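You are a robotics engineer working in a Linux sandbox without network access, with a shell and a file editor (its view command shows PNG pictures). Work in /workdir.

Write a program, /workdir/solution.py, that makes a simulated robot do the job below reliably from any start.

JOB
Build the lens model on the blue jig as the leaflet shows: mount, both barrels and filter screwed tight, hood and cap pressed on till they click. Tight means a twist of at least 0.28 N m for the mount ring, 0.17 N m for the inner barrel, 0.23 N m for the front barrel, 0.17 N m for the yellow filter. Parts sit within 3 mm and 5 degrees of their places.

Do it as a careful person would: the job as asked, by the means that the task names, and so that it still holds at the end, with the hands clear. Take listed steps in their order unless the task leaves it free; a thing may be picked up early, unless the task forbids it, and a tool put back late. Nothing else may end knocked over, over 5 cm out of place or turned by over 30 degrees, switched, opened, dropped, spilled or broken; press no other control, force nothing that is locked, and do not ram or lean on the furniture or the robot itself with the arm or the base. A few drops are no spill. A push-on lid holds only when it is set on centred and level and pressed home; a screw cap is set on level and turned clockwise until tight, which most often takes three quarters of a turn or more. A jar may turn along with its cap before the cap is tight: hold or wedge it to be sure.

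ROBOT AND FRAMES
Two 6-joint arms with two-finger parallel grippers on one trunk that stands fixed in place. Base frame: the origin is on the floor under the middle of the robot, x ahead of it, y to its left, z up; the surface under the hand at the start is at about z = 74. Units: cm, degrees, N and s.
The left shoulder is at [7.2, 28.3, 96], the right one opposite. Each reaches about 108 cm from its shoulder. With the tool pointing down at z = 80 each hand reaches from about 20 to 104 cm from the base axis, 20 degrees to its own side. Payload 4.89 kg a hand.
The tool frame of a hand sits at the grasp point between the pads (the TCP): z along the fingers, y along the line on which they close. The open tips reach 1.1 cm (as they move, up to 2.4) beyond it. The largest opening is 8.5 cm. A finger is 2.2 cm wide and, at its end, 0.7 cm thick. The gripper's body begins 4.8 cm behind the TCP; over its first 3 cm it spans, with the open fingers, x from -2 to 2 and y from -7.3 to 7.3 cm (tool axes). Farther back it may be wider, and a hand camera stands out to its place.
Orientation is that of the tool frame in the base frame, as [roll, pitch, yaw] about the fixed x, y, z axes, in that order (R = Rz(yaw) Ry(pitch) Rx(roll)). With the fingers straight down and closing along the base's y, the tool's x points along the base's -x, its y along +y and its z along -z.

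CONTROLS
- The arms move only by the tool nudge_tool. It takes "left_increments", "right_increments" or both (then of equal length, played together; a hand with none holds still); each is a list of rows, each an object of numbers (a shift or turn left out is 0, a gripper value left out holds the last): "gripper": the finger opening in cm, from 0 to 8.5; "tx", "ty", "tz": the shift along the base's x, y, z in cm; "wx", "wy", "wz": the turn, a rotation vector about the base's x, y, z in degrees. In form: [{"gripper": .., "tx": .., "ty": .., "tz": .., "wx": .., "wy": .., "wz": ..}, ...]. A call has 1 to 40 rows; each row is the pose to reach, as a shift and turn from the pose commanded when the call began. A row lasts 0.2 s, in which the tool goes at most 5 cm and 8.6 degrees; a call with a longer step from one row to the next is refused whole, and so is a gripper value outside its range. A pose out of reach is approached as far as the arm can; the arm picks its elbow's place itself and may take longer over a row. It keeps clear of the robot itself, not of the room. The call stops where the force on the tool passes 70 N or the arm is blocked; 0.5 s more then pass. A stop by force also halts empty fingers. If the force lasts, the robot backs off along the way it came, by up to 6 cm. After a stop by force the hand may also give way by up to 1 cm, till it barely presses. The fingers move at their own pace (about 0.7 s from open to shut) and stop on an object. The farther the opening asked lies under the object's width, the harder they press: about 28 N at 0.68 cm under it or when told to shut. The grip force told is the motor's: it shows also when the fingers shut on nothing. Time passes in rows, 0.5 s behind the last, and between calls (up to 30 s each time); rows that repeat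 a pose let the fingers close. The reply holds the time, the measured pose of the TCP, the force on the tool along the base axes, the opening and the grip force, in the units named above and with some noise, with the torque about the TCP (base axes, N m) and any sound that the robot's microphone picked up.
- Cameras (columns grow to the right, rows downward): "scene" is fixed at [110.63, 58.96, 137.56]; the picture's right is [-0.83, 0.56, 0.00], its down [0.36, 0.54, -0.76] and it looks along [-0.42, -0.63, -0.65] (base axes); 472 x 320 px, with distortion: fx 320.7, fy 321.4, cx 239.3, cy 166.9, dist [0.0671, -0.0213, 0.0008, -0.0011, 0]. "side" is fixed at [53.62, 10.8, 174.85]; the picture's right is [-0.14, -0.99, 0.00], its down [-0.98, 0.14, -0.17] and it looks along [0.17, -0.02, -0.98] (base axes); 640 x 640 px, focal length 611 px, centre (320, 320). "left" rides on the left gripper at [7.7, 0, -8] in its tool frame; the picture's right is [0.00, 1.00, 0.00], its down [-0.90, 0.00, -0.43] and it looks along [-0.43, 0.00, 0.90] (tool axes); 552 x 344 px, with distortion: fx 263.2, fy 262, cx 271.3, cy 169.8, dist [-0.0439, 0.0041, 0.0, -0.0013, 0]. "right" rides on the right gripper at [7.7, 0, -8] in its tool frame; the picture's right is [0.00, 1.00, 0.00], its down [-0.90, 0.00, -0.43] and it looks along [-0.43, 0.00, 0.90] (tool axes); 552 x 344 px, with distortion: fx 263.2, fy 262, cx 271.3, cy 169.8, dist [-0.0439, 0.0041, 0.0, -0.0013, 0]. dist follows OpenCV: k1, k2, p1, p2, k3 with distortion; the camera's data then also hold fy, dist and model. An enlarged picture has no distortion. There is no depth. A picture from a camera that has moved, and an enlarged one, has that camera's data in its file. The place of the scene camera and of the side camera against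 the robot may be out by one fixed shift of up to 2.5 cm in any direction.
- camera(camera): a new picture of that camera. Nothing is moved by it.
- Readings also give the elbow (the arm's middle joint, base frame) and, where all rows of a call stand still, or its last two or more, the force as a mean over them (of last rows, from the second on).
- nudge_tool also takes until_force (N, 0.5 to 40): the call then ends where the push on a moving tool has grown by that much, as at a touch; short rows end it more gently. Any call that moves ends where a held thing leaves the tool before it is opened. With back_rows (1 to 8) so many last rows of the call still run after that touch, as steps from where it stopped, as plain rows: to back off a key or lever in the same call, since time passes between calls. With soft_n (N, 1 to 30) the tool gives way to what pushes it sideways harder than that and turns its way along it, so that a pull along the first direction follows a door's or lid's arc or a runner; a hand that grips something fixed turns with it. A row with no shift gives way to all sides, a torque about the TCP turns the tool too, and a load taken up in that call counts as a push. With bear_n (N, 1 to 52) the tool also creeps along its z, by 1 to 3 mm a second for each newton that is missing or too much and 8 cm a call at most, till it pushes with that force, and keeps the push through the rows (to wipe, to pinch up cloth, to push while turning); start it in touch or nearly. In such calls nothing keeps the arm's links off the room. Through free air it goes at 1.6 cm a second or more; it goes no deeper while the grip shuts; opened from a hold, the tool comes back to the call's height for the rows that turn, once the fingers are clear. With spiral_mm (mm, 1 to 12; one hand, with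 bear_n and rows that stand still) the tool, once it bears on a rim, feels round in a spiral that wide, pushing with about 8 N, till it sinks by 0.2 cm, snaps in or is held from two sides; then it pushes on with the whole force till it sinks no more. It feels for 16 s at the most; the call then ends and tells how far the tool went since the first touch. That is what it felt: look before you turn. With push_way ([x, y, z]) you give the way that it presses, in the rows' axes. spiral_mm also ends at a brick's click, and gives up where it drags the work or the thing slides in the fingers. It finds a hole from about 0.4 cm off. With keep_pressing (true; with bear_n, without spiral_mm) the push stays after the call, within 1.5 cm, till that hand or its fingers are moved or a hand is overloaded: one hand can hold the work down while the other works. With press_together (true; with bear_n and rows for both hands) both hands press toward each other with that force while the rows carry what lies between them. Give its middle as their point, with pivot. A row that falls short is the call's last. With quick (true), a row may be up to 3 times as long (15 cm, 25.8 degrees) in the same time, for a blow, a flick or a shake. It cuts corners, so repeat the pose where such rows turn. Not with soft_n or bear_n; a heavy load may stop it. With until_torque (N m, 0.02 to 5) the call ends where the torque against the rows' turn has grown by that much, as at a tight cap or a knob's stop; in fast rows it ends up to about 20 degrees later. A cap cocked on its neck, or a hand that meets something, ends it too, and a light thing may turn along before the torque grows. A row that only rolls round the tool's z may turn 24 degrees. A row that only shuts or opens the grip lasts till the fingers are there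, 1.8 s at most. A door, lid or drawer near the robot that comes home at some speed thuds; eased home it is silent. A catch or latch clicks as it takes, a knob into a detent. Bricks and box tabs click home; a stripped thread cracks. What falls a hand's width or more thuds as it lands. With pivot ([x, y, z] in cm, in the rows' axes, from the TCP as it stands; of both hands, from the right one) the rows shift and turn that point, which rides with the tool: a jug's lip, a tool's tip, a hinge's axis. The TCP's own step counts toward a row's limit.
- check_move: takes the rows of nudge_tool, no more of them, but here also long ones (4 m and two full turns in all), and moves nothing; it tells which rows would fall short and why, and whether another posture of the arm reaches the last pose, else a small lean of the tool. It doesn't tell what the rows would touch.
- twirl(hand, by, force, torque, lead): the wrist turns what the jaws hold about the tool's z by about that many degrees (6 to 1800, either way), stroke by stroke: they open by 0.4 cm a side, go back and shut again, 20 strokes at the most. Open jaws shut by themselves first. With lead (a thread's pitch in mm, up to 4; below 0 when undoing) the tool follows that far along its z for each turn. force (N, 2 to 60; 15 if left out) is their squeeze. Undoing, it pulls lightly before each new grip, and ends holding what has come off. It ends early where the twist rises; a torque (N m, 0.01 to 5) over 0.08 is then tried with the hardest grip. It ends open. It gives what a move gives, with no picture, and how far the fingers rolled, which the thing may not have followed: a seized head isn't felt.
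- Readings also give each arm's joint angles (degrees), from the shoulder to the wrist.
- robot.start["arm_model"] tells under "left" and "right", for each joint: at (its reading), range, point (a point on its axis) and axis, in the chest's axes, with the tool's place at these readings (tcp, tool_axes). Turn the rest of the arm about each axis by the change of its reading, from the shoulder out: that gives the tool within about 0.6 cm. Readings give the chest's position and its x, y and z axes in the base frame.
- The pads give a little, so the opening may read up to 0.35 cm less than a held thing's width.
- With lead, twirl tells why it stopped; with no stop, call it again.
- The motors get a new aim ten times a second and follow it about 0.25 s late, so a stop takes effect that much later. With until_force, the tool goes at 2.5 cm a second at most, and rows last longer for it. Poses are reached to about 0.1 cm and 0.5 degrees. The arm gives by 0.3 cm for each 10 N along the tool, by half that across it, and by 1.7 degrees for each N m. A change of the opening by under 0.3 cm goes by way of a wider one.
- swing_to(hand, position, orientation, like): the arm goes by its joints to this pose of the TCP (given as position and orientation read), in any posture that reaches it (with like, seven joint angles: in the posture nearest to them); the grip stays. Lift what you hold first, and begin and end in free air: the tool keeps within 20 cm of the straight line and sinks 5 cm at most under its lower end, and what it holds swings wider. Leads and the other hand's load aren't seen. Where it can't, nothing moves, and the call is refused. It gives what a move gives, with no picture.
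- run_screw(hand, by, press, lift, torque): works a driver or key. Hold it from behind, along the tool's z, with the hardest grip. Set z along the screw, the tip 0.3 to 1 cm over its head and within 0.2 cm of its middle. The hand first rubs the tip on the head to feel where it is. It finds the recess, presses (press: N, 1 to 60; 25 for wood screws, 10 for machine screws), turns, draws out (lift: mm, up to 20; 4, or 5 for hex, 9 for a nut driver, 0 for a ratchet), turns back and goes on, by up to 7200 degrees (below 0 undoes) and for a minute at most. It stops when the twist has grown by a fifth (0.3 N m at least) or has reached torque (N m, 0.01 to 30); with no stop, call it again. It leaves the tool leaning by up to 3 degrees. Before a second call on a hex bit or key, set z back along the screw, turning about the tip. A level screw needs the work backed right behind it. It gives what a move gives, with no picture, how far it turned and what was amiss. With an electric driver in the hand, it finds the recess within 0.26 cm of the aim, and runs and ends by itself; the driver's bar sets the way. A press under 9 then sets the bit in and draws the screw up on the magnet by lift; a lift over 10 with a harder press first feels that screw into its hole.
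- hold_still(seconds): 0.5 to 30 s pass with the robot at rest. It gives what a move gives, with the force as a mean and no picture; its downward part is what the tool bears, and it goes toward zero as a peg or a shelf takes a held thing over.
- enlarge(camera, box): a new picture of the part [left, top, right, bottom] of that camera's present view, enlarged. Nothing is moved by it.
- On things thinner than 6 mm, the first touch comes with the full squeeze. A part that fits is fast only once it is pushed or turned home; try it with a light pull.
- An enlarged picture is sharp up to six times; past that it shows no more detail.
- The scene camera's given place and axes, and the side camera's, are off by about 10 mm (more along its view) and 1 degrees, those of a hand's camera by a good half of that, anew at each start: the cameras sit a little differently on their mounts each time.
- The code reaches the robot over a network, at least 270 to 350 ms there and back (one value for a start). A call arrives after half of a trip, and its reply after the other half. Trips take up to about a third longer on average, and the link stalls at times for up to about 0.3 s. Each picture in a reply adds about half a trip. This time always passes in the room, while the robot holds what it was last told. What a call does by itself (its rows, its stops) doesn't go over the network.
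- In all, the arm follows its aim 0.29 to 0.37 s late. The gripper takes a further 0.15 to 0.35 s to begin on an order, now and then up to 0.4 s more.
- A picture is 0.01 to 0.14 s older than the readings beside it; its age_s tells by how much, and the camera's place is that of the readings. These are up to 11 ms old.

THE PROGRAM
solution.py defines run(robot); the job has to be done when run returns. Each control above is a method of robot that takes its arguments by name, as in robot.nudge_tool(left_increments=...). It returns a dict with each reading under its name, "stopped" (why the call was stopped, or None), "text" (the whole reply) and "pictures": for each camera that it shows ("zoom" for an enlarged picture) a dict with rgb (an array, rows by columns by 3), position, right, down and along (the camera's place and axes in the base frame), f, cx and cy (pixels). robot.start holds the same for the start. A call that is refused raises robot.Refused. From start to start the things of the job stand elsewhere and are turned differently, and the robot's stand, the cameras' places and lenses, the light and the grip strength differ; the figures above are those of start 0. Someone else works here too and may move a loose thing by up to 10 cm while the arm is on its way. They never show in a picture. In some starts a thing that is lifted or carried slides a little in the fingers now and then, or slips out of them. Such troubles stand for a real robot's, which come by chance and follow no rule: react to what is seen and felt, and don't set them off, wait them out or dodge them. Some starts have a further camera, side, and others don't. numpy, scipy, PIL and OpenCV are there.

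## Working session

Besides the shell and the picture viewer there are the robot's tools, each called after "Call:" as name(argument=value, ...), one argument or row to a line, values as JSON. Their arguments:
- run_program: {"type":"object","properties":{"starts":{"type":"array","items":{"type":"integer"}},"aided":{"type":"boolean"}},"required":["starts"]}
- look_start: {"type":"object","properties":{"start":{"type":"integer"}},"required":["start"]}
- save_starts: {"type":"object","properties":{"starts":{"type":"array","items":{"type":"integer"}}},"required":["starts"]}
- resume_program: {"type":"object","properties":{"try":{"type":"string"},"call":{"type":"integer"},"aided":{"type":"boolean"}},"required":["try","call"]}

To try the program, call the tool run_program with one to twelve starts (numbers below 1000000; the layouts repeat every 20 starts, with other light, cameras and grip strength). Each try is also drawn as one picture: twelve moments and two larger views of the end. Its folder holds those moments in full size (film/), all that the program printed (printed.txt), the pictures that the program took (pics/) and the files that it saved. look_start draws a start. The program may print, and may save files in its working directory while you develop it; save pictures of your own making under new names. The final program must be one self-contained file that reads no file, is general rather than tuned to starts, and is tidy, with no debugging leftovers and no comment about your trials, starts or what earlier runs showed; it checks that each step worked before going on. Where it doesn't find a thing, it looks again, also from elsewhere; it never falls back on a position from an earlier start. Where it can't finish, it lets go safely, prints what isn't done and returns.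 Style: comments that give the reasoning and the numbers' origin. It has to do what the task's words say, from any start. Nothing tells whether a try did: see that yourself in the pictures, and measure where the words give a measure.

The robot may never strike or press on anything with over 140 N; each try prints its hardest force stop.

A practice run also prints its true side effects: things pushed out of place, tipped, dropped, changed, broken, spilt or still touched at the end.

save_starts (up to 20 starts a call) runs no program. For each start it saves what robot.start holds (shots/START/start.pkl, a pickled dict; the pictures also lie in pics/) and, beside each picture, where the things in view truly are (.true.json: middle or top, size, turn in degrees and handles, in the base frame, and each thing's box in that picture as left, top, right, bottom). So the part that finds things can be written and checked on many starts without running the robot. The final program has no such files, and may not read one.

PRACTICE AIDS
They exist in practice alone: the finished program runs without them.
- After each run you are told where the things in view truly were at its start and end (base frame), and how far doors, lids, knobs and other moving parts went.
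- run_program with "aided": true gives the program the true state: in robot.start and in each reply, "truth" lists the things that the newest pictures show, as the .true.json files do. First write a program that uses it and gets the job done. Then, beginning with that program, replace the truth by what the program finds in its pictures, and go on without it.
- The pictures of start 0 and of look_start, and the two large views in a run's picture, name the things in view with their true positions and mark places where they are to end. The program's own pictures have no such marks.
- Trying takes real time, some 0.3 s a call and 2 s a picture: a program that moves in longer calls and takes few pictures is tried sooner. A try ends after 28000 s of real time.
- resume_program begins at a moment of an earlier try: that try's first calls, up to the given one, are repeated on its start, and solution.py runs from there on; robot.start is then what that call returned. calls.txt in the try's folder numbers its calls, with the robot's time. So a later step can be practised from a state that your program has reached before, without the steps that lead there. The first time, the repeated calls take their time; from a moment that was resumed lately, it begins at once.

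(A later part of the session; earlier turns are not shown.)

Call:
run_program(
  starts=[1,2,4,5,6,7,8,9],
  aided=true,
)

```text
start 1: the program ran to its end; ended at 863 s after 268 calls; force stops 0; side effects: none; picture: runs/013_start1/film.png
truly, at the start (base frame, cm): small lens cell middle [64.5, -0.1, 75.1], turned -135.0 degrees; scale ring middle [75.0, -2.5, 74.5], turned -174.0 degrees; ribbed focus ring middle [83.8, 20.5, 74.9], turned 74.0 degrees; aperture ring middle [52.5, 2.9, 74.5], turned -143.0 degrees; iris unit middle [63.1, 19.5, 74.8], turned -155.0 degrees; large lens cell middle [79.1, 31.0, 74.8], turned -127.0 degrees; mount ring middle [59.5, 27.1, 74.9], turned -60.0 degrees; inner barrel middle [88.0, 35.6, 76.2], turned 161.0 degrees; front barrel middle [70.6, -11.4, 75.7], turned 7.0 degrees; yellow filter middle [63.4, 12.2, 74.6], turned -8.0 degrees; lens hood middle [69.2, 29.0, 75.4], turned -67.0 degrees; hood cap middle [86.2, 11.5, 74.7], turned -26.0 degrees
truly, at the end (base frame, cm): small lens cell middle [73.0, 15.0, 77.6], turned -130.0 degrees; ribbed focus ring middle [73.0, 14.9, 78.8], turned 75.0 degrees; aperture ring middle [73.0, 15.0, 80.2], turned -143.0 degrees; iris unit middle [73.0, 15.0, 81.5], turned -157.0 degrees; large lens cell middle [72.9, 14.9, 82.7], turned -135.0 degrees; mount ring middle [73.0, 15.0, 76.4], turned -145.0 degrees; inner barrel middle [73.0, 15.0, 79.1], turned 166.0 degrees; front barrel middle [73.0, 15.0, 82.5], turned -92.0 degrees; yellow filter middle [73.0, 15.0, 84.5], turned -1.0 degrees; lens hood middle [73.0, 15.0, 86.0], turned -67.0 degrees; hood cap middle [73.0, 15.0, 87.7], turned -20.0 degrees
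the left hand did not get through (stopped in row 10 (left hand): the held thing left the tool; the commanded pose is now the measured one); trying again

start 2: the program ran to its end; ended at 792 s after 243 calls; force stops 0; side effects: none; picture: runs/013_start2/film.png
truly, at the start (base frame, cm): small lens cell middle [85.9, -9.1, 75.1], turned -82.0 degrees; scale ring middle [73.0, -7.9, 74.5], turned 66.0 degrees; ribbed focus ring middle [63.8, 39.4, 74.9], turned -129.0 degrees; aperture ring middle [63.4, -23.6, 74.5], turned 168.0 degrees; iris unit middle [63.3, 28.8, 74.8], turned 39.0 degrees; large lens cell middle [74.8, 24.3, 74.8], turned 80.0 degrees; mount ring middle [80.1, 0.8, 74.9], turned 107.0 degrees; inner barrel middle [85.8, 32.1, 76.2], turned 91.0 degrees; front barrel middle [85.3, -18.8, 75.7], turned -56.0 degrees; yellow filter middle [56.7, -11.4, 74.6], turned -144.0 degrees; lens hood middle [83.0, 43.6, 75.4], turned 55.0 degrees; hood cap middle [55.2, 19.0, 74.7], turned -125.0 degrees
truly, at the end (base frame, cm): small lens cell middle [73.0, 10.0, 77.6], turned -78.0 degrees; scale ring middle [73.0, 10.0, 77.4], turned 70.0 degrees; ribbed focus ring middle [73.0, 9.9, 78.8], turned -125.0 degrees; aperture ring middle [73.0, 10.0, 80.2], turned 173.0 degrees; iris unit middle [73.0, 10.0, 81.5], turned 42.0 degrees; large lens cell middle [73.0, 9.9, 82.7], turned 79.0 degrees; mount ring middle [73.0, 10.0, 76.4], turned 22.0 degrees; inner barrel middle [73.0, 10.0, 79.2], turned 96.0 degrees; front barrel middle [73.0, 10.0, 82.5], turned -162.0 degrees; yellow filter middle [73.0, 10.0, 84.5], turned -148.0 degrees; lens hood middle [73.0, 10.0, 86.0], turned 56.0 degrees; hood cap middle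 [73.0, 10.0, 87.7], turned -125.0 degrees

start 4: the program ran to its end; ended at 878 s after 365 calls; force stops 0; side effects: none; picture: runs/013_start4/film.png
truly, at the start (base frame, cm): small lens cell middle [73.0, 15.9, 75.1], turned 67.0 degrees; scale ring middle [96.7, 7.0, 74.5], turned -156.0 degrees; ribbed focus ring middle [65.7, 19.1, 74.9], turned 148.0 degrees; aperture ring middle [87.4, -23.1, 74.5], turned 60.0 degrees; iris unit middle [74.8, 34.6, 74.8], turned 80.0 degrees; large lens cell middle [77.9, 24.0, 74.8], turned 115.0 degrees; mount ring middle [92.9, 17.8, 74.9], turned -11.0 degrees; inner barrel middle [92.9, 32.3, 76.2], turned 35.0 degrees; front barrel middle [92.8, -2.6, 75.7], turned -82.0 degrees; yellow filter middle [62.8, 10.2, 74.6], turned -49.0 degrees; lens hood middle [83.3, 33.9, 75.4], turned 50.0 degrees; hood cap middle [73.6, -2.5, 74.7], turned 115.0 degrees
truly, at the end (base frame, cm): small lens cell middle [83.0, 10.0, 77.6], turned 73.0 degrees; scale ring middle [83.0, 10.0, 77.4], turned -136.0 degrees; ribbed focus ring middle [83.0, 10.0, 78.8], turned 148.0 degrees; aperture ring middle [83.0, 10.0, 80.2], turned 60.0 degrees; iris unit middle [83.0, 10.0, 81.5], turned 80.0 degrees; large lens cell middle [83.0, 10.0, 82.7], turned 116.0 degrees; mount ring middle [83.0, 10.0, 76.4], turned -95.0 degrees; inner barrel middle [83.0, 10.0, 79.1], turned 43.0 degrees; front barrel middle [69.1, 6.0, 76.5], turned -58.0 degrees; yellow filter middle [62.8, 10.2, 74.6], turned -49.0 degrees; lens hood middle [83.3, 33.9, 75.4], turned 50.0 degrees; hood cap middle [73.6, -2.5, 74.7], turned 115.0 degrees
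the right hand did not get through (stopped in row 9 (right hand): the held thing left the tool; the commanded pose is now the measured one); trying again
the left hand did not get through (stopped in row 7 (left hand): the held thing left the tool; the commanded pose is now the measured one); trying again
the front barrel is not where it was; trying again
the front barrel is not where it was; trying again
the front barrel is not where it was; trying again
the front barrel is not where it was; trying again
the front barrel is not where it was; trying again
the front barrel is not where it was; trying again
the front barrel is not where it was
Not done: front barrel, yellow filter, lens hood, hood cap

start 5: the program ran to its end; ended at 653 s after 246 calls; force stops 0; side effects: none; picture: runs/013_start5/film.png
truly, at the start (base frame, cm): small lens cell middle [83.3, 8.0, 75.1], turned 132.0 degrees; scale ring middle [80.0, 29.2, 74.5], turned -87.0 degrees; ribbed focus ring middle [83.3, -1.8, 74.9], turned 23.0 degrees; aperture ring middle [83.5, -11.3, 74.5], turned -30.0 degrees; iris unit middle [90.9, 26.8, 74.8], turned 49.0 degrees; large lens cell middle [100.8, 33.2, 74.8], turned 128.0 degrees; mount ring middle [75.5, 14.1, 74.9], turned -147.0 degrees; inner barrel middle [99.0, 11.7, 76.2], turned -88.0 degrees; front barrel middle [95.6, -0.1, 75.7], turned 7.0 degrees; yellow filter middle [64.3, -4.7, 74.6], turned -50.0 degrees; lens hood middle [89.8, 37.0, 75.4], turned 118.0 degrees; hood cap middle [92.3, -19.6, 74.7], turned -170.0 degrees
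truly, at the end (base frame, cm): small lens cell middle [88.0, 15.0, 77.6], turned 132.0 degrees; scale ring middle [80.0, 29.2, 74.5], turned -87.0 degrees; ribbed focus ring middle [83.3, -1.8, 74.9], turned 23.0 degrees; aperture ring middle [83.5, -11.3, 74.5], turned -30.0 degrees; iris unit middle [90.9, 26.8, 74.8], turned 49.0 degrees; large lens cell middle [100.8, 33.2, 74.8], turned 128.0 degrees; mount ring middle [88.0, 15.0, 76.4], turned 123.0 degrees; inner barrel middle [88.0, 15.0, 79.1], turned -86.0 degrees; front barrel middle [95.6, -0.1, 75.7], turned 7.0 degrees; yellow filter middle [64.3, -4.7, 74.6], turned -50.0 degrees; lens hood middle [89.8, 37.0, 75.4], turned 118.0 degrees; hood cap middle [92.3, -19.6, 74.7], turned -170.0 degrees
the scale ring is not where it was; trying again
the scale ring is not where it was; trying again
the scale ring is not where it was; trying again
the scale ring is not where it was; trying again
the scale ring is not where it was; trying again
the scale ring is not where it was; trying again
the scale ring is not where it was; trying again
the scale ring is not where it was
Not done: scale ring, focus ring, aperture ring, iris unit, large lens cell, front barrel, yellow filter, lens hood, hood cap

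start 6: the program ran to its end; ended at 964 s after 329 calls; force stops 0; side effects: none; picture: runs/013_start6/film.png
truly, at the start (base frame, cm): small lens cell middle [82.1, -10.2, 75.1], turned -119.0 degrees; scale ring middle [66.7, 19.7, 74.5], turned 97.0 degrees; ribbed focus ring middle [81.6, 32.7, 74.9], turned -120.0 degrees; aperture ring middle [71.0, 6.4, 74.5], turned -140.0 degrees; iris unit middle [90.9, 33.6, 74.8], turned 105.0 degrees; large lens cell middle [78.7, 25.0, 74.8], turned 158.0 degrees; mount ring middle [65.6, 38.0, 74.9], turned -55.0 degrees; inner barrel middle [94.8, 46.3, 76.2], turned 65.0 degrees; front barrel middle [93.1, 10.8, 75.7], turned 162.0 degrees; yellow filter middle [67.8, -10.0, 74.6], turned 107.0 degrees; lens hood middle [77.4, 46.2, 75.4], turned 177.0 degrees; hood cap middle [95.8, -4.1, 74.7], turned 39.0 degrees
truly, at the end (base frame, cm): small lens cell middle [83.0, 15.0, 77.6], turned -118.0 degrees; scale ring middle [83.0, 15.0, 77.4], turned 99.0 degrees; ribbed focus ring middle [83.0, 15.0, 78.8], turned -118.0 degrees; aperture ring middle [83.0, 15.0, 80.2], turned -138.0 degrees; iris unit middle [83.0, 15.0, 81.5], turned 106.0 degrees; large lens cell middle [83.0, 14.9, 82.7], turned 156.0 degrees; mount ring middle [83.0, 15.0, 76.4], turned -141.0 degrees; inner barrel middle [83.0, 15.0, 79.1], turned 67.0 degrees; front barrel middle [83.0, 15.0, 82.5], turned 92.0 degrees; yellow filter middle [83.0, 15.0, 84.5], turned 96.0 degrees; lens hood middle [83.0, 15.0, 86.0], turned 177.0 degrees; hood cap middle [83.0, 15.0, 87.7], turned 39.0 degrees
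the left hand did not get through (stopped in row 8 (left hand): the held thing left the tool; the commanded pose is now the measured one); trying again

start 7: the program ran to its end; ended at 941 s after 323 calls; force stops 0; side effects: none; picture: runs/013_start7/film.png
truly, at the start (base frame, cm): small lens cell middle [82.2, 20.5, 75.1], turned 180.0 degrees; scale ring middle [70.5, 10.0, 74.5], turned 147.0 degrees; ribbed focus ring middle [91.5, 18.1, 74.9], turned -123.0 degrees; aperture ring middle [83.9, -7.0, 74.5], turned -157.0 degrees; iris unit middle [93.6, 26.9, 74.8], turned 96.0 degrees; large lens cell middle [69.8, 20.5, 74.8], turned 42.0 degrees; mount ring middle [106.9, 34.0, 74.9], turned 151.0 degrees; inner barrel middle [86.8, 35.8, 76.2], turned -144.0 degrees; front barrel middle [74.3, -19.2, 75.7], turned 8.0 degrees; yellow filter middle [83.9, -18.1, 74.6], turned -9.0 degrees; lens hood middle [72.0, 30.7, 75.4], turned -170.0 degrees; hood cap middle [95.1, 0.5, 74.7], turned 176.0 degrees
truly, at the end (base frame, cm): small lens cell middle [83.0, 10.0, 77.6], turned -170.0 degrees; scale ring middle [83.0, 10.0, 77.4], turned 151.0 degrees; ribbed focus ring middle [83.0, 9.9, 78.8], turned -119.0 degrees; aperture ring middle [83.0, 9.9, 80.2], turned -153.0 degrees; iris unit middle [83.0, 10.0, 81.5], turned 98.0 degrees; large lens cell middle [83.0, 10.0, 82.7], turned 37.0 degrees; mount ring middle [83.0, 10.0, 76.4], turned 42.0 degrees; inner barrel middle [83.0, 10.0, 79.2], turned -140.0 degrees; front barrel middle [83.0, 10.0, 82.5], turned -96.0 degrees; yellow filter middle [83.0, 10.0, 84.5], turned -9.0 degrees; lens hood middle [83.0, 10.0, 86.0], turned -170.0 degrees; hood cap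 middle [83.0, 10.0, 87.7], turned 177.0 degrees
the small lens cell is not where it was; trying again

start 8: the program ran to its end; ended at 765 s after 244 calls; force stops 0; side effects: none; picture: runs/013_start8/film.png
truly, at the start (base frame, cm): small lens cell middle [68.9, -5.7, 75.1], turned 36.0 degrees; scale ring middle [56.8, 8.1, 74.5], turned 132.0 degrees; ribbed focus ring middle [44.6, 5.5, 74.9], turned 115.0 degrees; aperture ring middle [71.7, -26.8, 74.5], turned -133.0 degrees; iris unit middle [81.8, 33.2, 74.8], turned 21.0 degrees; large lens cell middle [48.4, 19.4, 74.8], turned 130.0 degrees; mount ring middle [52.0, 36.5, 74.9], turned -137.0 degrees; inner barrel middle [76.9, 20.9, 76.2], turned -133.0 degrees; front barrel middle [66.4, 17.7, 75.7], turned -152.0 degrees; yellow filter middle [55.4, -2.8, 74.6], turned -39.0 degrees; lens hood middle [76.6, 8.1, 75.4], turned 81.0 degrees; hood cap middle [80.5, -25.5, 74.7], turned 163.0 degrees
truly, at the end (base frame, cm): scale ring middle [68.0, 5.0, 77.4], turned 128.0 degrees; ribbed focus ring middle [68.0, 5.0, 78.8], turned 112.0 degrees; aperture ring middle [68.0, 5.0, 80.2], turned -136.0 degrees; iris unit middle [68.0, 5.0, 81.5], turned 14.0 degrees; large lens cell middle [68.0, 5.0, 82.7], turned 112.0 degrees; mount ring middle [68.0, 5.0, 76.4], turned 139.0 degrees; inner barrel middle [68.0, 5.0, 79.2], turned -130.0 degrees; front barrel middle [68.0, 5.0, 82.5], turned 90.0 degrees; yellow filter middle [68.0, 5.0, 84.5], turned -34.0 degrees; lens hood middle [68.0, 5.0, 86.0], turned 82.0 degrees; hood cap middle [68.0, 5.0, 87.7], turned 163.0 degrees

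start 9: the program ran to its end; ended at 784 s after 246 calls; force stops 0; side effects: none; picture: runs/013_start9/film.png
truly, at the start (base frame, cm): small lens cell middle [53.5, 5.1, 75.1], turned -88.0 degrees; scale ring middle [64.6, -2.4, 74.5], turned -36.0 degrees; ribbed focus ring middle [72.9, 42.7, 74.9], turned 149.0 degrees; aperture ring middle [89.3, -13.2, 74.5], turned -172.0 degrees; iris unit middle [62.3, 7.4, 74.8], turned 7.0 degrees; large lens cell middle [64.5, 14.4, 74.8], turned -81.0 degrees; mount ring middle [77.0, -3.7, 74.9], turned -19.0 degrees; inner barrel middle [63.2, 31.5, 76.2], turned -61.0 degrees; front barrel middle [64.3, -17.8, 75.7], turned -131.0 degrees; yellow filter middle [54.4, 13.7, 74.6], turned 39.0 degrees; lens hood middle [83.5, 19.7, 75.4], turned -80.0 degrees; hood cap middle [72.4, 21.3, 74.7], turned 61.0 degrees
truly, at the end (base frame, cm): small lens cell middle [73.0, 10.0, 77.6], turned -83.0 degrees; scale ring middle [73.0, 10.0, 77.4], turned -34.0 degrees; ribbed focus ring middle [73.0, 9.9, 78.8], turned 151.0 degrees; aperture ring middle [73.0, 10.0, 80.2], turned -170.0 degrees; iris unit middle [73.0, 10.0, 81.5], turned 9.0 degrees; large lens cell middle [73.0, 10.1, 82.7], turned -84.0 degrees; mount ring middle [73.0, 10.0, 76.4], turned -103.0 degrees; inner barrel middle [73.0, 10.0, 79.1], turned -56.0 degrees; front barrel middle [73.0, 10.0, 82.5], turned 145.0 degrees; yellow filter middle [73.0, 10.0, 84.5], turned 31.0 degrees; lens hood middle [73.0, 10.0, 86.0], turned -80.0 degrees; hood cap middle [73.0, 10.0, 87.7], turned 61.0 degrees
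```

```bash
cd /workdir; for s in 1 4 6 7; do echo "--- $s"; grep -B7 -A3 '!! ' runs/013_start$s/log.txt | grep -v "picture\|settled\|parts {" | cut -c1-250 | head -24; done; echo --- 5; grep -A8 "===== scale" runs/013_start5/log.txt | cut -c1-200 | head -14;  grep "parts {" runs/013_start5/log.txt | head -2 | cut -c1-700
```

```text
--- 1
[ 782.0   923]    fit hood cap (0, 1) [86.18 11.6  74.02] change [ 0.05 -0.01  0.  ] [0. 0.] support 0.90 ('true', [86.2, 11.5, 74.7], [74.0, 75.3], 0)
[ 787.1   925]    play left {'until_force': 6.0} grip None pose [86.19 11.64 76.59 -0.24 -0.35  9.9 ] off [0.01 0.04 0.03] F [-0.1, 0.7, -0.2] w 7.1 0.1  
[ 791.4   927]    play left {} grip 0 pose [86.2  11.63 76.6  -0.23  0.16 10.4 ] off [0.01 0.01 0.02] F [0.4, -0.1, -0.3] w 5.65 21.8  
[ 791.4   928]    fit hood cap (0, 1) [86.21 11.7  74.02] change [ 0.05  0.07 -0.  ] [0. 0.] support 0.76 ('true', [86.1, 11.6, 74.7], [74.0, 75.4], 1)
[ 797.3   982]    play left {} grip None pose [83.27 12.46 91.29  0.26  0.25 10.  ] off [10.24 -2.52 -0.31] F [1.7, 0.0, -0.4] w 0.02 13.8 stopped in row 10 (left hand): the held thing left the tool; the commanded pose is now the measured one thud
[ 797.3   982]   !! set_on the left hand did not get through (stopped in row 10 (left hand): the held thing left the tool; the commanded pose is now the measured one)
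[ 798.8   983]    play left {} grip 0 pose [83.58 12.28 91.6   0.2   0.03  9.9 ] off [ 0.31 -0.18  0.31] F [-0.3, -0.5, 0.6] w 0.02 13.6  
[ 798.8   983] ===== hood cap
--- 4
[ 424.3   474]    fit aperture ring (0, 1) [ 87.41 -23.08  74.01] change [-0.02 -0.01  0.  ] [0. 0.] support 0.82 ('true', [87.4, -23.1, 74.5], [74.0, 75.0], 0)
[ 428.9   476]    play right {'until_force': 6.0} grip None pose [ 87.47 -23.15  76.34  -0.01   0.1    4.2 ] off [ 0.06 -0.07  0.11] F [0.3, -0.2, 0.5] w 6.73 0.0  
[ 432.5   478]    play right {} grip 0 pose [ 87.46 -23.14  76.18  -0.01   0.1    3.7 ] off [ 0.03 -0.02 -0.05] F [-0.6, 0.4, 0.6] w 5.19 38.3  
[ 432.5   479]    fit aperture ring (0, 1) [ 87.45 -23.17  74.01] change [ 0.03 -0.03 -0.  ] [0. 0.] support 0.79 ('true', [87.4, -23.1, 74.5], [74.0, 75.1], 0)
[ 438.7   483]    play right {} grip None pose [79.46 -9.96 81.74 -0.   -0.    3.7 ] off [-0.05  0.01  0.06] F [0.1, 0.6, -1.4] w 0.0 21.7 stopped in row 9 (right hand): the held thing left the tool; the commanded pose is now the measured one 
[ 438.7   483]   !! set_down the right hand did not get through (stopped in row 9 (right hand): the held thing left the tool; the commanded pose is now the measured one)
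[ 440.0   484]    play right {} grip 0 pose [79.46 -9.97 81.73 -0.   -0.    3.7 ] off [ 0.   -0.01 -0.01] F [-0.4, -0.1, 0.3] w 0.0 21.9  
[ 440.0   484] ===== aperture ring
--
[ 602.8   623]    fit front barrel (0, 1) [70.44  6.49 74.01] change [0.05 0.01 0.  ] [0. 0.] support 0.77 ('true', [70.4, 6.5, 75.7], [74.0, 77.5], 0)
[ 607.6   625]    play left {'until_force': 6.0} grip None pose [70.45  6.36 77.91 -0.08 -0.31  3.9 ] off [ 0.01 -0.13  0.02] F [0.1, 0.5, -0.3] w 6.38 0.1  
[ 611.2   628]    play left {} grip 0 pose [70.44  6.48 77.82  0.01 -0.1   3.7 ] off [-0.03 -0.   -0.03] F [0.7, -0.7, 0.0] w 5.0 38.4  
[ 611.2   629]    fit front barrel (0, 1) [70.47  6.48 74.01] change [ 0.02 -0.    0.  ] [0. 0.] support 0.62 ('true', [70.4, 6.5, 75.7], [74.0, 77.5], 0)
[ 616.2   632]    play left {} grip None pose [75.03 11.64 88.58 -0.09 -0.11  3.7 ] off [-8.03  1.62 -0.34] F [0.1, 0.1, 0.4] w 0.0 28.5 stopped in row 7 (left hand): the held thing left the tool; the commanded pose is now the measured one 
[ 616.2   632]   !! set_on the left hand did not get through (stopped in row 7 (left hand): the held thing left the tool; the commanded pose is now the measured one)
[ 617.6   633]    play left {} grip 0 pose [75.03 11.62 88.6  -0.09 -0.11  3.7 ] off [ 0.   -0.02  0.02] F [-0.2, 0.2, 0.9] w 0.0 28.6  
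[ 617.6   633] ===== front barrel
--
[ 639.6   655] grasp front barrel left [69.6   6.14 77.89  0.   -0.    3.15] True room [2.88]
[ 652.9   662]    match front barrel 0.33 [69.94  5.92 74.01] moved [ 0.34 -0.22]
[ 652.9   663]    match front barrel 0.41 [62.84  9.46 74.01] moved [-7.1   3.54]
[ 652.9   663]   !! pick the front barrel is not where it was
[ 652.9   663] ===== front barrel
--
--- 6
[ 477.5   504]    fit iris unit (0, 1) [90.8  33.69 73.98] change [-0.02 -0.01  0.  ] [0. 0.] support 0.69 ('true', [90.9, 33.6, 74.8], [74.0, 75.6], 0)
[ 482.6   507]    play left {'until_force': 6.0} grip None pose [90.7  33.78 76.95  0.27  0.42  3.6 ] off [-0.1   0.09 -0.09] F [0.4, -1.1, -0.4] w 4.86 0.1  
[ 485.9   509]    play left {} grip 0 pose [90.73 33.67 77.16  0.21 -0.19  3.2 ] off [-0.03 -0.01  0.08] F [0.3, -0.3, 1.1] w 3.33 38.2  
[ 485.9   510]    fit iris unit (0, 1) [90.85 33.75 73.98] change [ 0.05  0.06 -0.  ] [0. 0.] support 0.62 ('true', [90.9, 33.7, 74.8], [74.0, 75.6], 0)
[ 491.1   514]    play left {} grip None pose [90.29 32.49 85.82 -0.12  0.29  3.3 ] off [ 7.52 17.51 -0.24] F [-0.1, 1.9, -1.0] w 0.0 25.9 stopped in row 8 (left hand): the held thing left the tool; the commanded pose is now the measured one 
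[ 491.1   514]   !! set_on the left hand did not get through (stopped in row 8 (left hand): the held thing left the tool; the commanded pose is now the measured one)
[ 492.6   515]    play left {} grip 0 pose [90.36 32.64 85.92 -0.01  0.1   3.2 ] off [0.07 0.15 0.1 ] F [-0.4, -0.4, -0.5] w 0.0 26.2  
[ 492.6   515] ===== iris unit
--- 7
[ 174.4   218]    twirl 1440 [82.97, 9.97, 78.02] [180.0, -0.2, -152.8] ['fingers rolled: 87.0', 'strokes: 3', 'stopped: the twist at the wrist rose to the torque asked for']
[ 192.5   220] ===== small lens cell
[ 192.5   220] grasp small lens cell left [81.84 20.36 77.47  0.   -0.   70.85] True room [1.48]
[ 195.4   224]    match small lens cell 0.03 [83.24 21.36 74.  ] moved [1.4 1. ]
[ 195.4   225]    match small lens cell 0.25 [90.08 17.08 74.  ] moved [ 6.84 -4.28]
[ 195.4   225]   !! pick the small lens cell is not where it was
[ 195.4   225] ===== small lens cell
--- 5
[ 338.7   419] ===== scale ring
[ 338.7   419] grasp scale ring left [ 79.86  29.18  76.23  -0.     0.   -98.55] True room [4.27]
[ 342.0   421]    picture 32 sight
[ 342.0   421]    match scale ring 0.47 [80.1  29.26 73.99] moved [0.24 0.08]
[ 342.0   422]    picture 33 sight
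[ 342.0   422]    match scale ring 0.50 [80.1  29.26 73.99] moved [-0.  0.]
[ 342.0   422]   !! pick the scale ring is not where it was
[ 342.0   422] ===== scale ring
[ 347.2   426]    picture 34 survey
[ 350.0   428]    picture 35 survey
[ 352.8   430]    picture 36 survey
[ 359.6   434]    picture 37 survey
[ 362.6   436]    picture 38 survey
[ 365.6   439]    picture 39 survey
[  90.4   131] parts {'mount ring': array([75.36, 14.06]), 'small lens cell': array([83.1 ,  7.94]), 'inner barrel': array([98.76, 11.72]), 'scale ring': array([79.86, 29.18]), 'focus ring': array([83.1 , -1.96]), 'aperture ring': array([ 83.28, -11.5 ]), 'iris unit': array([90.66, 26.66]), 'large lens cell': array([100.38,  33.14]), 'front barrel': array([95.34, -0.16]), 'yellow filter': array([64.2 , -4.84]), 'lens hood': array([89.4 , 36.92]), 'hood cap': array([ 91.74, -19.6 ])} missing []
[ 365.6   452] parts {'scale ring': array([79.86, 29.18]), 'focus ring': array([83.1 , -1.96]), 'aperture ring': array([ 83.28, -11.5 ]), 'iris unit': array([90.66, 26.66]), 'large lens cell': array([100.38,  33.14]), 'front barrel': array([95.34, -0.16]), 'yellow filter': array([64.2 , -4.84]), 'lens hood': array([89.4 , 36.92]), 'hood cap': array([ 91.74, -19.6 ])} missing []
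```

```bash
cd /workdir; ls; wc -l src/*.py; cat build.sh; cat src/a_head.py
```

```text
__pycache__
build.sh
pics
runs
shots
solution.py
src
start0
work
  119 src/a_head.py
  206 src/b_vision.py
  123 src/c_hand.py
   98 src/d_bench.py
  368 src/e_job.py
   85 src/z_dev.py
  999 total
#!/bin/bash
cd /workdir
cat src/a_head.py src/b_vision.py src/c_hand.py src/d_bench.py src/e_job.py > work/core.py
if [ "$1" = final ]; then cp work/core.py solution.py; else cat work/core.py src/z_dev.py > solution.py; fi
python3 -m py_compile solution.py
"""Builds the lens model on the blue jig. Units are cm, degrees and N, places are in the base frame."""
from dataclasses import dataclass

import cv2
import numpy as np
from scipy.ndimage import gaussian_filter1d, maximum_filter
from scipy.optimize import least_squares, linear_sum_assignment
from scipy.spatial.transform import Rotation

UP = np.array([0.0, 0.0, 1.0])
DOWN = np.diag([-1.0, 1.0, -1.0])  # the tool's axes with the fingers straight down, closing along y

# Colours as (log green, log red/green, log blue/green) against the table's colour in the same camera,
# which takes out exposure and colour cast. The values are medians over the parts' top faces.
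COLOURS = dict(table=(-0.1, 0, 0), black=(-1.25, -0.08, 0.2), silver=(-0.1, -0.1, 0.2), white=(0.35, -0.1, 0.19),
               red=(-0.9, 0.8, 0.1), orange=(-0.38, 0.54, -0.55), yellow=(-0.05, 0.1, -1.15),
               green=(-0.35, -0.48, -0.05), brass=(-0.35, 0.12, -0.45), glass=(-1.25, -0.36, 0.3),
               blue=(-0.4, -0.6, 0.65))


class Setback(Exception):
    """A step did not work out; it may be tried again."""


@dataclass(eq=False)
class Part:
    name: str
    radius: float
    height: float
    rims: tuple          # (radius, height) of the circular edges that show from above
    faces: tuple         # (colour, inner radius, outer radius) of the top
    tips: float = 0.0    # height of the fingertips above its foot while it is held
    seat: float = 0.0    # height of its foot above the top of the jig's ring in the finished model
    travel: float = 0.0  # how far it sinks from being set on to being tight or clicked
    twist: float = 0.0   # N m that the job asks for, if it is screwed
    clicks: bool = False


LEAFLET_WIDTH, LEAFLET_DEPTH, LEAFLET_HEIGHT = 42.0, 19.3, 26.5
LEAFLET_SLOPE = 0.58  # it leans back by 30 degrees
LEAD = 0.75  # mm a turn: the barrels sink by 2.3 mm in three turns
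JIG = Part('jig', 5.0, 1.9, ((2.59, 1.9), (2.03, 1.9)), (('blue', 3.0, 4.4), ('white', 2.1, 2.5)))
PARTS = (
    Part('mount ring', 2.7, 1.9, ((2.68, 1.4), (1.43, 1.9), (1.07, 1.35)), (('silver', 1.7, 2.6),), 0.6, -0.5, 0.0, 0.28),
    Part('small lens cell', 1.6, 2.1, ((1.58, 2.1), (1.27, 2.1)), (('glass', 0, 1.2), ('brass', 1.3, 1.55)), 1.15, 0.6),
    Part('inner barrel', 2.0, 4.4, ((1.98, 4.4), (1.47, 4.4)), (('black', 1.0, 1.95),), 2.6, 1.0, 0.25, 0.17),
    Part('scale ring', 2.6, 1.0, ((2.59, 1.0), (2.03, 1.0)), (('white', 2.1, 2.55), ('table', 0, 1.4)), 0.2, 1.0),
    Part('focus ring', 2.75, 1.8, ((2.77, 1.8), (2.06, 1.8)), (('black', 2.1, 2.7),), 0.4, 2.0),
    Part('aperture ring', 2.65, 1.0, ((2.63, 1.0), (2.03, 1.0)), (('red', 2.1, 2.6),), 0.2, 3.8),
    Part('iris unit', 1.7, 1.6, ((1.7, 1.6), (1.17, 1.6)), (('green', 1.2, 1.65),), 0.75, 4.8),
    Part('large lens cell', 1.9, 1.6, ((1.88, 1.6), (1.6, 1.6)), (('glass', 0, 1.5), ('brass', 1.63, 1.85)), 0.65, 6.0),
    Part('front barrel', 2.5, 3.5, ((2.48, 3.5), (2.26, 3.5), (1.64, 3.1)), (('silver', 1.75, 2.45),), 1.8, 4.8, 0.25, 0.23),
    Part('yellow filter', 2.5, 1.2, ((2.49, 1.2), (1.91, 1.15)), (('yellow', 0, 1.8), ('black', 2.0, 2.45)), 0.5, 8.0, 0.2, 0.17),
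    Part('lens hood', 2.85, 2.8, ((2.84, 2.8), (2.56, 2.8)), (('black', 2.55, 2.8),), 1.2, 8.7, 0.2, clicks=True),
    Part('hood cap', 2.85, 1.3, ((2.83, 1.3),), (('orange', 0, 2.7),), 0.6, 11.1, 0.15, clicks=True),
)


def turn(vector):
    return Rotation.from_rotvec(vector, degrees=True).as_matrix()


def turn_of(matrix):
    return Rotation.from_matrix(matrix).as_rotvec(degrees=True)


def heading(degrees):
    angle = np.radians(degrees)
    return np.stack([np.cos(angle), np.sin(angle), 0 * angle], -1)


def at(point, z):
    return np.array([point[0], point[1], z], float)


def apart(a, b):
    """The distance as seen from above."""
    return np.linalg.norm(np.subtract(a, b)[..., :2], axis=-1)


def wrap(degrees):
    return (degrees + 180) % 360 - 180


def pose_at(position, yaw=0.0, lean=0.0, towards=0.0):
    """A pose is x, y, z, the tool's tilts about x and y, and its yaw, so that poses can be blended linearly."""
    return np.r_[position, lean * heading(towards - 90)[:2], yaw]


def axes_of(pose):
    return turn(pose[..., 3:] * [1, 1, 0]) @ turn(pose[..., 3:] * UP) @ DOWN


def shifted(pose, shift):
    return pose + np.r_[shift, 0, 0, 0]


def with_z(pose, z):
    return shifted(pose, (z - pose[2]) * UP)


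def leg(start, end, pace):
    """Poses from start to end, at most pace cm and 8 degrees (a row allows 8.6) apart."""
    count = int(np.ceil(max(np.linalg.norm((end - start)[:3]) / pace, np.linalg.norm((end - start)[3:]) / 8, 0.1)))
    return start + np.arange(1, count + 1)[:, None] / count * (end - start)


def tip_length(opening):
    """How far the fingertips stand beyond the TCP: they swing on 5.75 cm links, from 1.1 (open) to 2.4 (shut)."""
    return np.sqrt(5.75 ** 2 - (opening / 2 - 0.55) ** 2) - 3.33


def hand_shape(opening):
    """Balls (x, y, z, radius in the tool's frame) that cover the fingers, body, camera and wrist."""
    tip, side = tip_length(opening), opening / 2
    finger = [(-0.6, side + 0.35, tip - 0.6, 0.65), (0.6, side + 0.35, tip - 0.6, 0.65), (0, side + 0.4, tip - 1.9, 1.2),
              (0, side + 0.7, tip - 3.6, 1.7), (0, side / 2 + 3.0, -4.0, 2.2), (0, side / 4 + 4.0, -6.5, 2.3)]
    body = [(0, 0, -6.8, 2.6), (0, 0, -10, 4.2), (-4.5, 0, -10, 2.4), (8.3, 0, -9, 2.3), (0, 0, -15, 4.5), (0, 0, -23, 7.0)]
    return np.array(finger + [(x, -y, z, r) for x, y, z, r in finger] + body)
```

```bash
cd /workdir; cat src/b_vision.py
```

```text
class View:
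    """A picture of a hand camera, with the pose that the hand's calibration gives it."""

    def __init__(self, picture, hand):
        self.picture, self.hand = picture, hand
        self.size = np.array(picture['rgb'].shape[1::-1])
        self.focal = np.array([picture['f'], picture.get('fy', picture['f'])])
        self.centre = np.array([picture['cx'], picture['cy']])
        self.told_axes = Rotation.from_matrix(np.transpose([picture[k] for k in ('right', 'down', 'along')])).as_matrix()
        self.clear = np.ones(self.size[::-1], np.float32)

    @property
    def origin(self):
        return self.picture['position'] + self.told_axes @ self.hand.mount_error[:3]

    @property
    def axes(self):
        return self.told_axes @ turn(self.hand.mount_error[3:])

    def project(self, points):
        local = (points - self.origin) @ self.axes
        flat = local[..., :2] / np.maximum(local[..., 2:], 0.01)
        if 'dist' in self.picture:
            # The radial terms only: the tangential ones stay under half a pixel.
            k1, k2 = self.picture['dist'][:2]
            square = np.minimum((flat ** 2).sum(-1, keepdims=True), 3.0)
            flat = flat * (1 + k1 * square + k2 * square ** 2)
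        return flat * self.focal + self.centre

    def sample(self, points):
        """The colours (log, against the table's) at a grid of points, and where the view on them is clear."""
        pixels = self.project(points).astype(np.float32)
        rgb = cv2.remap(self.picture['rgb'].astype(np.float32), pixels, None, cv2.INTER_LINEAR, borderMode=cv2.BORDER_REPLICATE)
        return np.log((rgb + 8) / (self.hand.table_colour + 8)), cv2.remap(self.clear, pixels, None, cv2.INTER_NEAREST)

    def hide(self, corners):
        """Sets aside the part of the picture that a convex thing with these corners covers."""
        corners = corners[(corners - self.origin) @ self.axes[:, 2] > 1]
        if len(corners) > 2:
            cv2.fillConvexPoly(self.clear, cv2.convexHull(self.project(corners).astype(np.int32)), 0)

    def hide_ball(self, centre, radius):
        sight = (centre - self.origin) / np.linalg.norm(centre - self.origin)
        across = np.linalg.svd(sight[None])[2][1:]
        self.hide(centre + radius * heading(np.arange(0, 360, 30))[:, :2] @ across)


def likeness(colours, name):
    """0 to 1. Shading changes brightness much and hue little; glare and blur wash out strong hues the most."""
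    light, red, blue = COLOURS[name]
    spread = 0.06 + 0.3 * np.hypot(red, blue)
    green = colours[..., 1]
    return np.exp(-0.5 * (((green - light) / 0.5) ** 2 + ((colours[..., 0] - green - red) / spread) ** 2
                          + ((colours[..., 2] - green - blue) / spread) ** 2))


def grid_over(low, high, z, step):
    xs, ys = np.arange(low[0], high[0], step), np.arange(low[1], high[1], step)
    return np.stack(np.meshgrid(xs, ys, [z], indexing='ij'), -1)[:, :, 0]


def mean_over(image, weights):
    return cv2.filter2D(image.astype(np.float32), -1, (weights / weights.sum()).astype(np.float32))


def match(views, part, grid):
    """For each point of the grid, how well (0 to 1) the pictures show the part standing on it.

    Each picture is rectified onto the level of each rim. There the rim is a circle of known radius,
    and the score joins how much of that circle has edges along it with how well the top's colours agree.
    """
    step = grid[1, 0, 0] - grid[0, 0, 0]
    offsets = step * np.arange(-int(part.radius / step) - 2, int(part.radius / step) + 3)
    x, y = np.meshgrid(offsets, offsets, indexing='ij')
    distance, angle = np.hypot(x, y), np.arctan2(y, x)
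    total, weights = 0.0, 0.02
    for view in views:
        edges = colour = 0.0
        for radius, height in part.rims[::-1]:
            colours, clear = view.sample(grid + height * UP)
            along_x, along_y = (cv2.Sobel(colours, -1, *order, scale=1 / 8) for order in ((0, 1), (1, 0)))
            # Edge directions with doubled angles, so that light-to-dark and dark-to-light count alike.
            # A slope of 0.06 a step is well above the wood's grain and counts half.
            scale = clear / ((along_x ** 2 + along_y ** 2).sum(-1) + 0.06 ** 2)
            ring = np.exp(-0.5 * ((distance - radius) / (0.6 * step)) ** 2)
            for field, phase in (((along_x ** 2 - along_y ** 2), np.cos(2 * angle)), (2 * along_x * along_y, np.sin(2 * angle))):
                edges += cv2.filter2D(scale * field.sum(-1), -1, (ring * phase / ring.sum()).astype(np.float32))
        for name, inner, outer in part.faces:
            colour += mean_over(likeness(colours, name) * clear, (distance >= inner) & (distance <= outer))
        # Steep, unobstructed views count the most.
        steep = (view.origin[2] - grid[..., 2]) / np.linalg.norm(view.origin - grid, axis=-1)
        weight = mean_over(clear, distance <= part.radius) ** 4 * steep ** 4
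        total += weight * np.sqrt(np.maximum(edges / len(part.rims), 0) * (0.1 + 0.9 * colour / len(part.faces)))
        weights += weight
    return total / weights


def best_match(view, part, near, span):
    """The score and the foot of the best match within span of a point."""
    reach = span + part.radius
    grid = grid_over(near - reach, near + reach, near[2], 0.08)
    score = np.where(apart(grid, near) <= span, match([view], part, grid), 0)
    best = np.unravel_index(score.argmax(), score.shape)
    return score[best], grid[best]


def rim_edges(view, part, foot, axes, band):
    """The sharpest edge within band of each rim, spoke by spoke: rays in the camera's axes, and the rims they belong to."""
    spokes = heading(np.arange(0, 360, 4)) @ axes.T
    offsets = np.arange(-band, band, 0.01)
    rays, rims = [], []
    for radius, height in part.rims:
        points = foot + height * axes[:, 2] + (radius + offsets)[:, None] * spokes[:, None]
        colours, clear = view.sample(points)
        slope = np.linalg.norm(gaussian_filter1d(np.exp(colours / 2), 2.5, axis=1, order=1), axis=2)
        best = slope.argmax(1)
        sharp = clear.all(1) & (slope.max(1) > 0.006) & (best > 3) & (best < len(offsets) - 4)
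        rays.append((points[sharp, best[sharp]] - view.origin) @ view.axes)
        rims.append(np.tile([radius, height], (sharp.sum(), 1)))
    return np.concatenate(rays), np.concatenate(rims)


def rim_misfit(view, edges, foot, axes):
    """By how many cm each edge lies outside its rim, if the part stands thus."""
    rays, rims = edges
    rays, origin = rays @ view.axes.T @ axes, (view.origin - foot) @ axes
    points = origin + rays * ((rims[:, 1] - origin[2]) / rays[:, 2])[:, None]
    return np.hypot(points[:, 0], points[:, 1]) - rims[:, 0]


def fit_rims(view, part, foot, axes=np.eye(3), free=(0, 1)):
    """Refines a part's pose in those of its own x, y, z and tilts about x and y that are free.

    Gives the foot, the axes and the share of the rims' length that has an edge within 0.4 mm.
    """
    def pose(numbers):
        change = np.zeros(6)
        change[list(free)] = numbers
        return foot + axes @ change[:3], axes @ turn(10 * change[3:])

    numbers = np.zeros(len(free))
    for band in (0.2, 0.14, 0.12):
        edges = rim_edges(view, part, *pose(numbers), band)
        numbers = least_squares(lambda n: np.r_[rim_misfit(view, edges, *pose(n)), 0.02 * n], numbers,
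                                loss='cauchy', f_scale=0.025).x
    support = (abs(rim_misfit(view, edges, *pose(numbers))) < 0.04).sum() / (90 * len(part.rims))
    return *pose(numbers), support


def fit_camera(hand, views, foot):
    """Solves for the error of the camera's mounting and for the jig's axis from several views of the jig's ring."""
    hand.mount_error = np.zeros(6)
    feet = [best_match(view, JIG, foot, 3.5)[1] for view in views]
    edges = [rim_edges(view, JIG, fit_rims(view, JIG, seen, free=(0, 1, 2))[0], np.eye(3), 0.2) for view, seen in zip(views, feet)]

    def misfit(numbers):
        hand.mount_error = numbers[:6]
        # The last term is a faint pull toward no error, for what the views leave open.
        return np.concatenate([rim_misfit(view, found, at(numbers[6:], foot[2]), np.eye(3))
                               for view, found in zip(views, edges)] + [0.01 * numbers[:6]])

    numbers = np.r_[np.zeros(6), foot[:2]]
    for scale in (0.2, 0.025, 0.025):
        numbers = least_squares(misfit, numbers, loss='cauchy', f_scale=scale).x
        support = (abs(misfit(numbers)[:-6]) < 0.04).sum() / (90 * len(JIG.rims) * len(views))
        edges = [rim_edges(view, JIG, at(numbers[6:], foot[2]), np.eye(3), 0.14) for view in views]
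    return at(numbers[6:], foot[2]), support


def find_jig(views, grid):
    """The middle of the largest patch of the jig's blue, and the share of a plate that it fills."""
    blue = weights = 0.01
    for view in views:
        colours, clear = view.sample(grid + UP)
        blue += clear * likeness(colours, 'blue')
        weights += clear
    offsets = (grid[1, 0, 0] - grid[0, 0, 0]) * np.arange(-20, 21)
    score = mean_over((blue - 0.01) / weights, np.hypot(*np.meshgrid(offsets, offsets)) < JIG.radius + 0.6)
    best = np.unravel_index(score.argmax(), score.shape)
    return grid[best], score[best]


def find_leaflet(views, grid):
    """The middle of the leaflet's foot edge, the heading in which it leans back, and the score.

    Seen on the table's level, it is a straight strip of grey paper with wood before it and at both ends.
    """
    paper = weights = 0.0
    for view in views:
        colours, clear = view.sample(grid)
        paper += clear * np.clip((colours[..., 2] - colours[..., 0]) / 0.25, 0, 1) * (colours[..., 1] > -0.9)
        weights += clear
    paper = (paper + 0.01 * 0.5) / (weights + 0.01)
    offsets = (grid[1, 0, 0] - grid[0, 0, 0]) * np.arange(-85, 86)
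    points = np.stack(np.meshgrid(offsets, offsets, indexing='ij'), -1)
    found = []
    for back in np.arange(-40, 41, 1.5):
        depth, side = points @ heading(back)[:2], abs(points @ heading(back + 90)[:2]) - LEAFLET_WIDTH / 2
        score = (mean_over(paper, (abs(depth - 0.75) < 0.75) & (side < 0))
                 - mean_over(paper, (abs(depth + 0.75) < 0.75) & (side < 0)) / 2
                 - mean_over(paper, (abs(depth - 0.5) < 1) & (abs(side - 1.5) < 1.5)) / 2)
        best = np.unravel_index(score.argmax(), score.shape)
        found.append((grid[best], back, score[best]))
    return max(found, key=lambda candidate: candidate[2])
```

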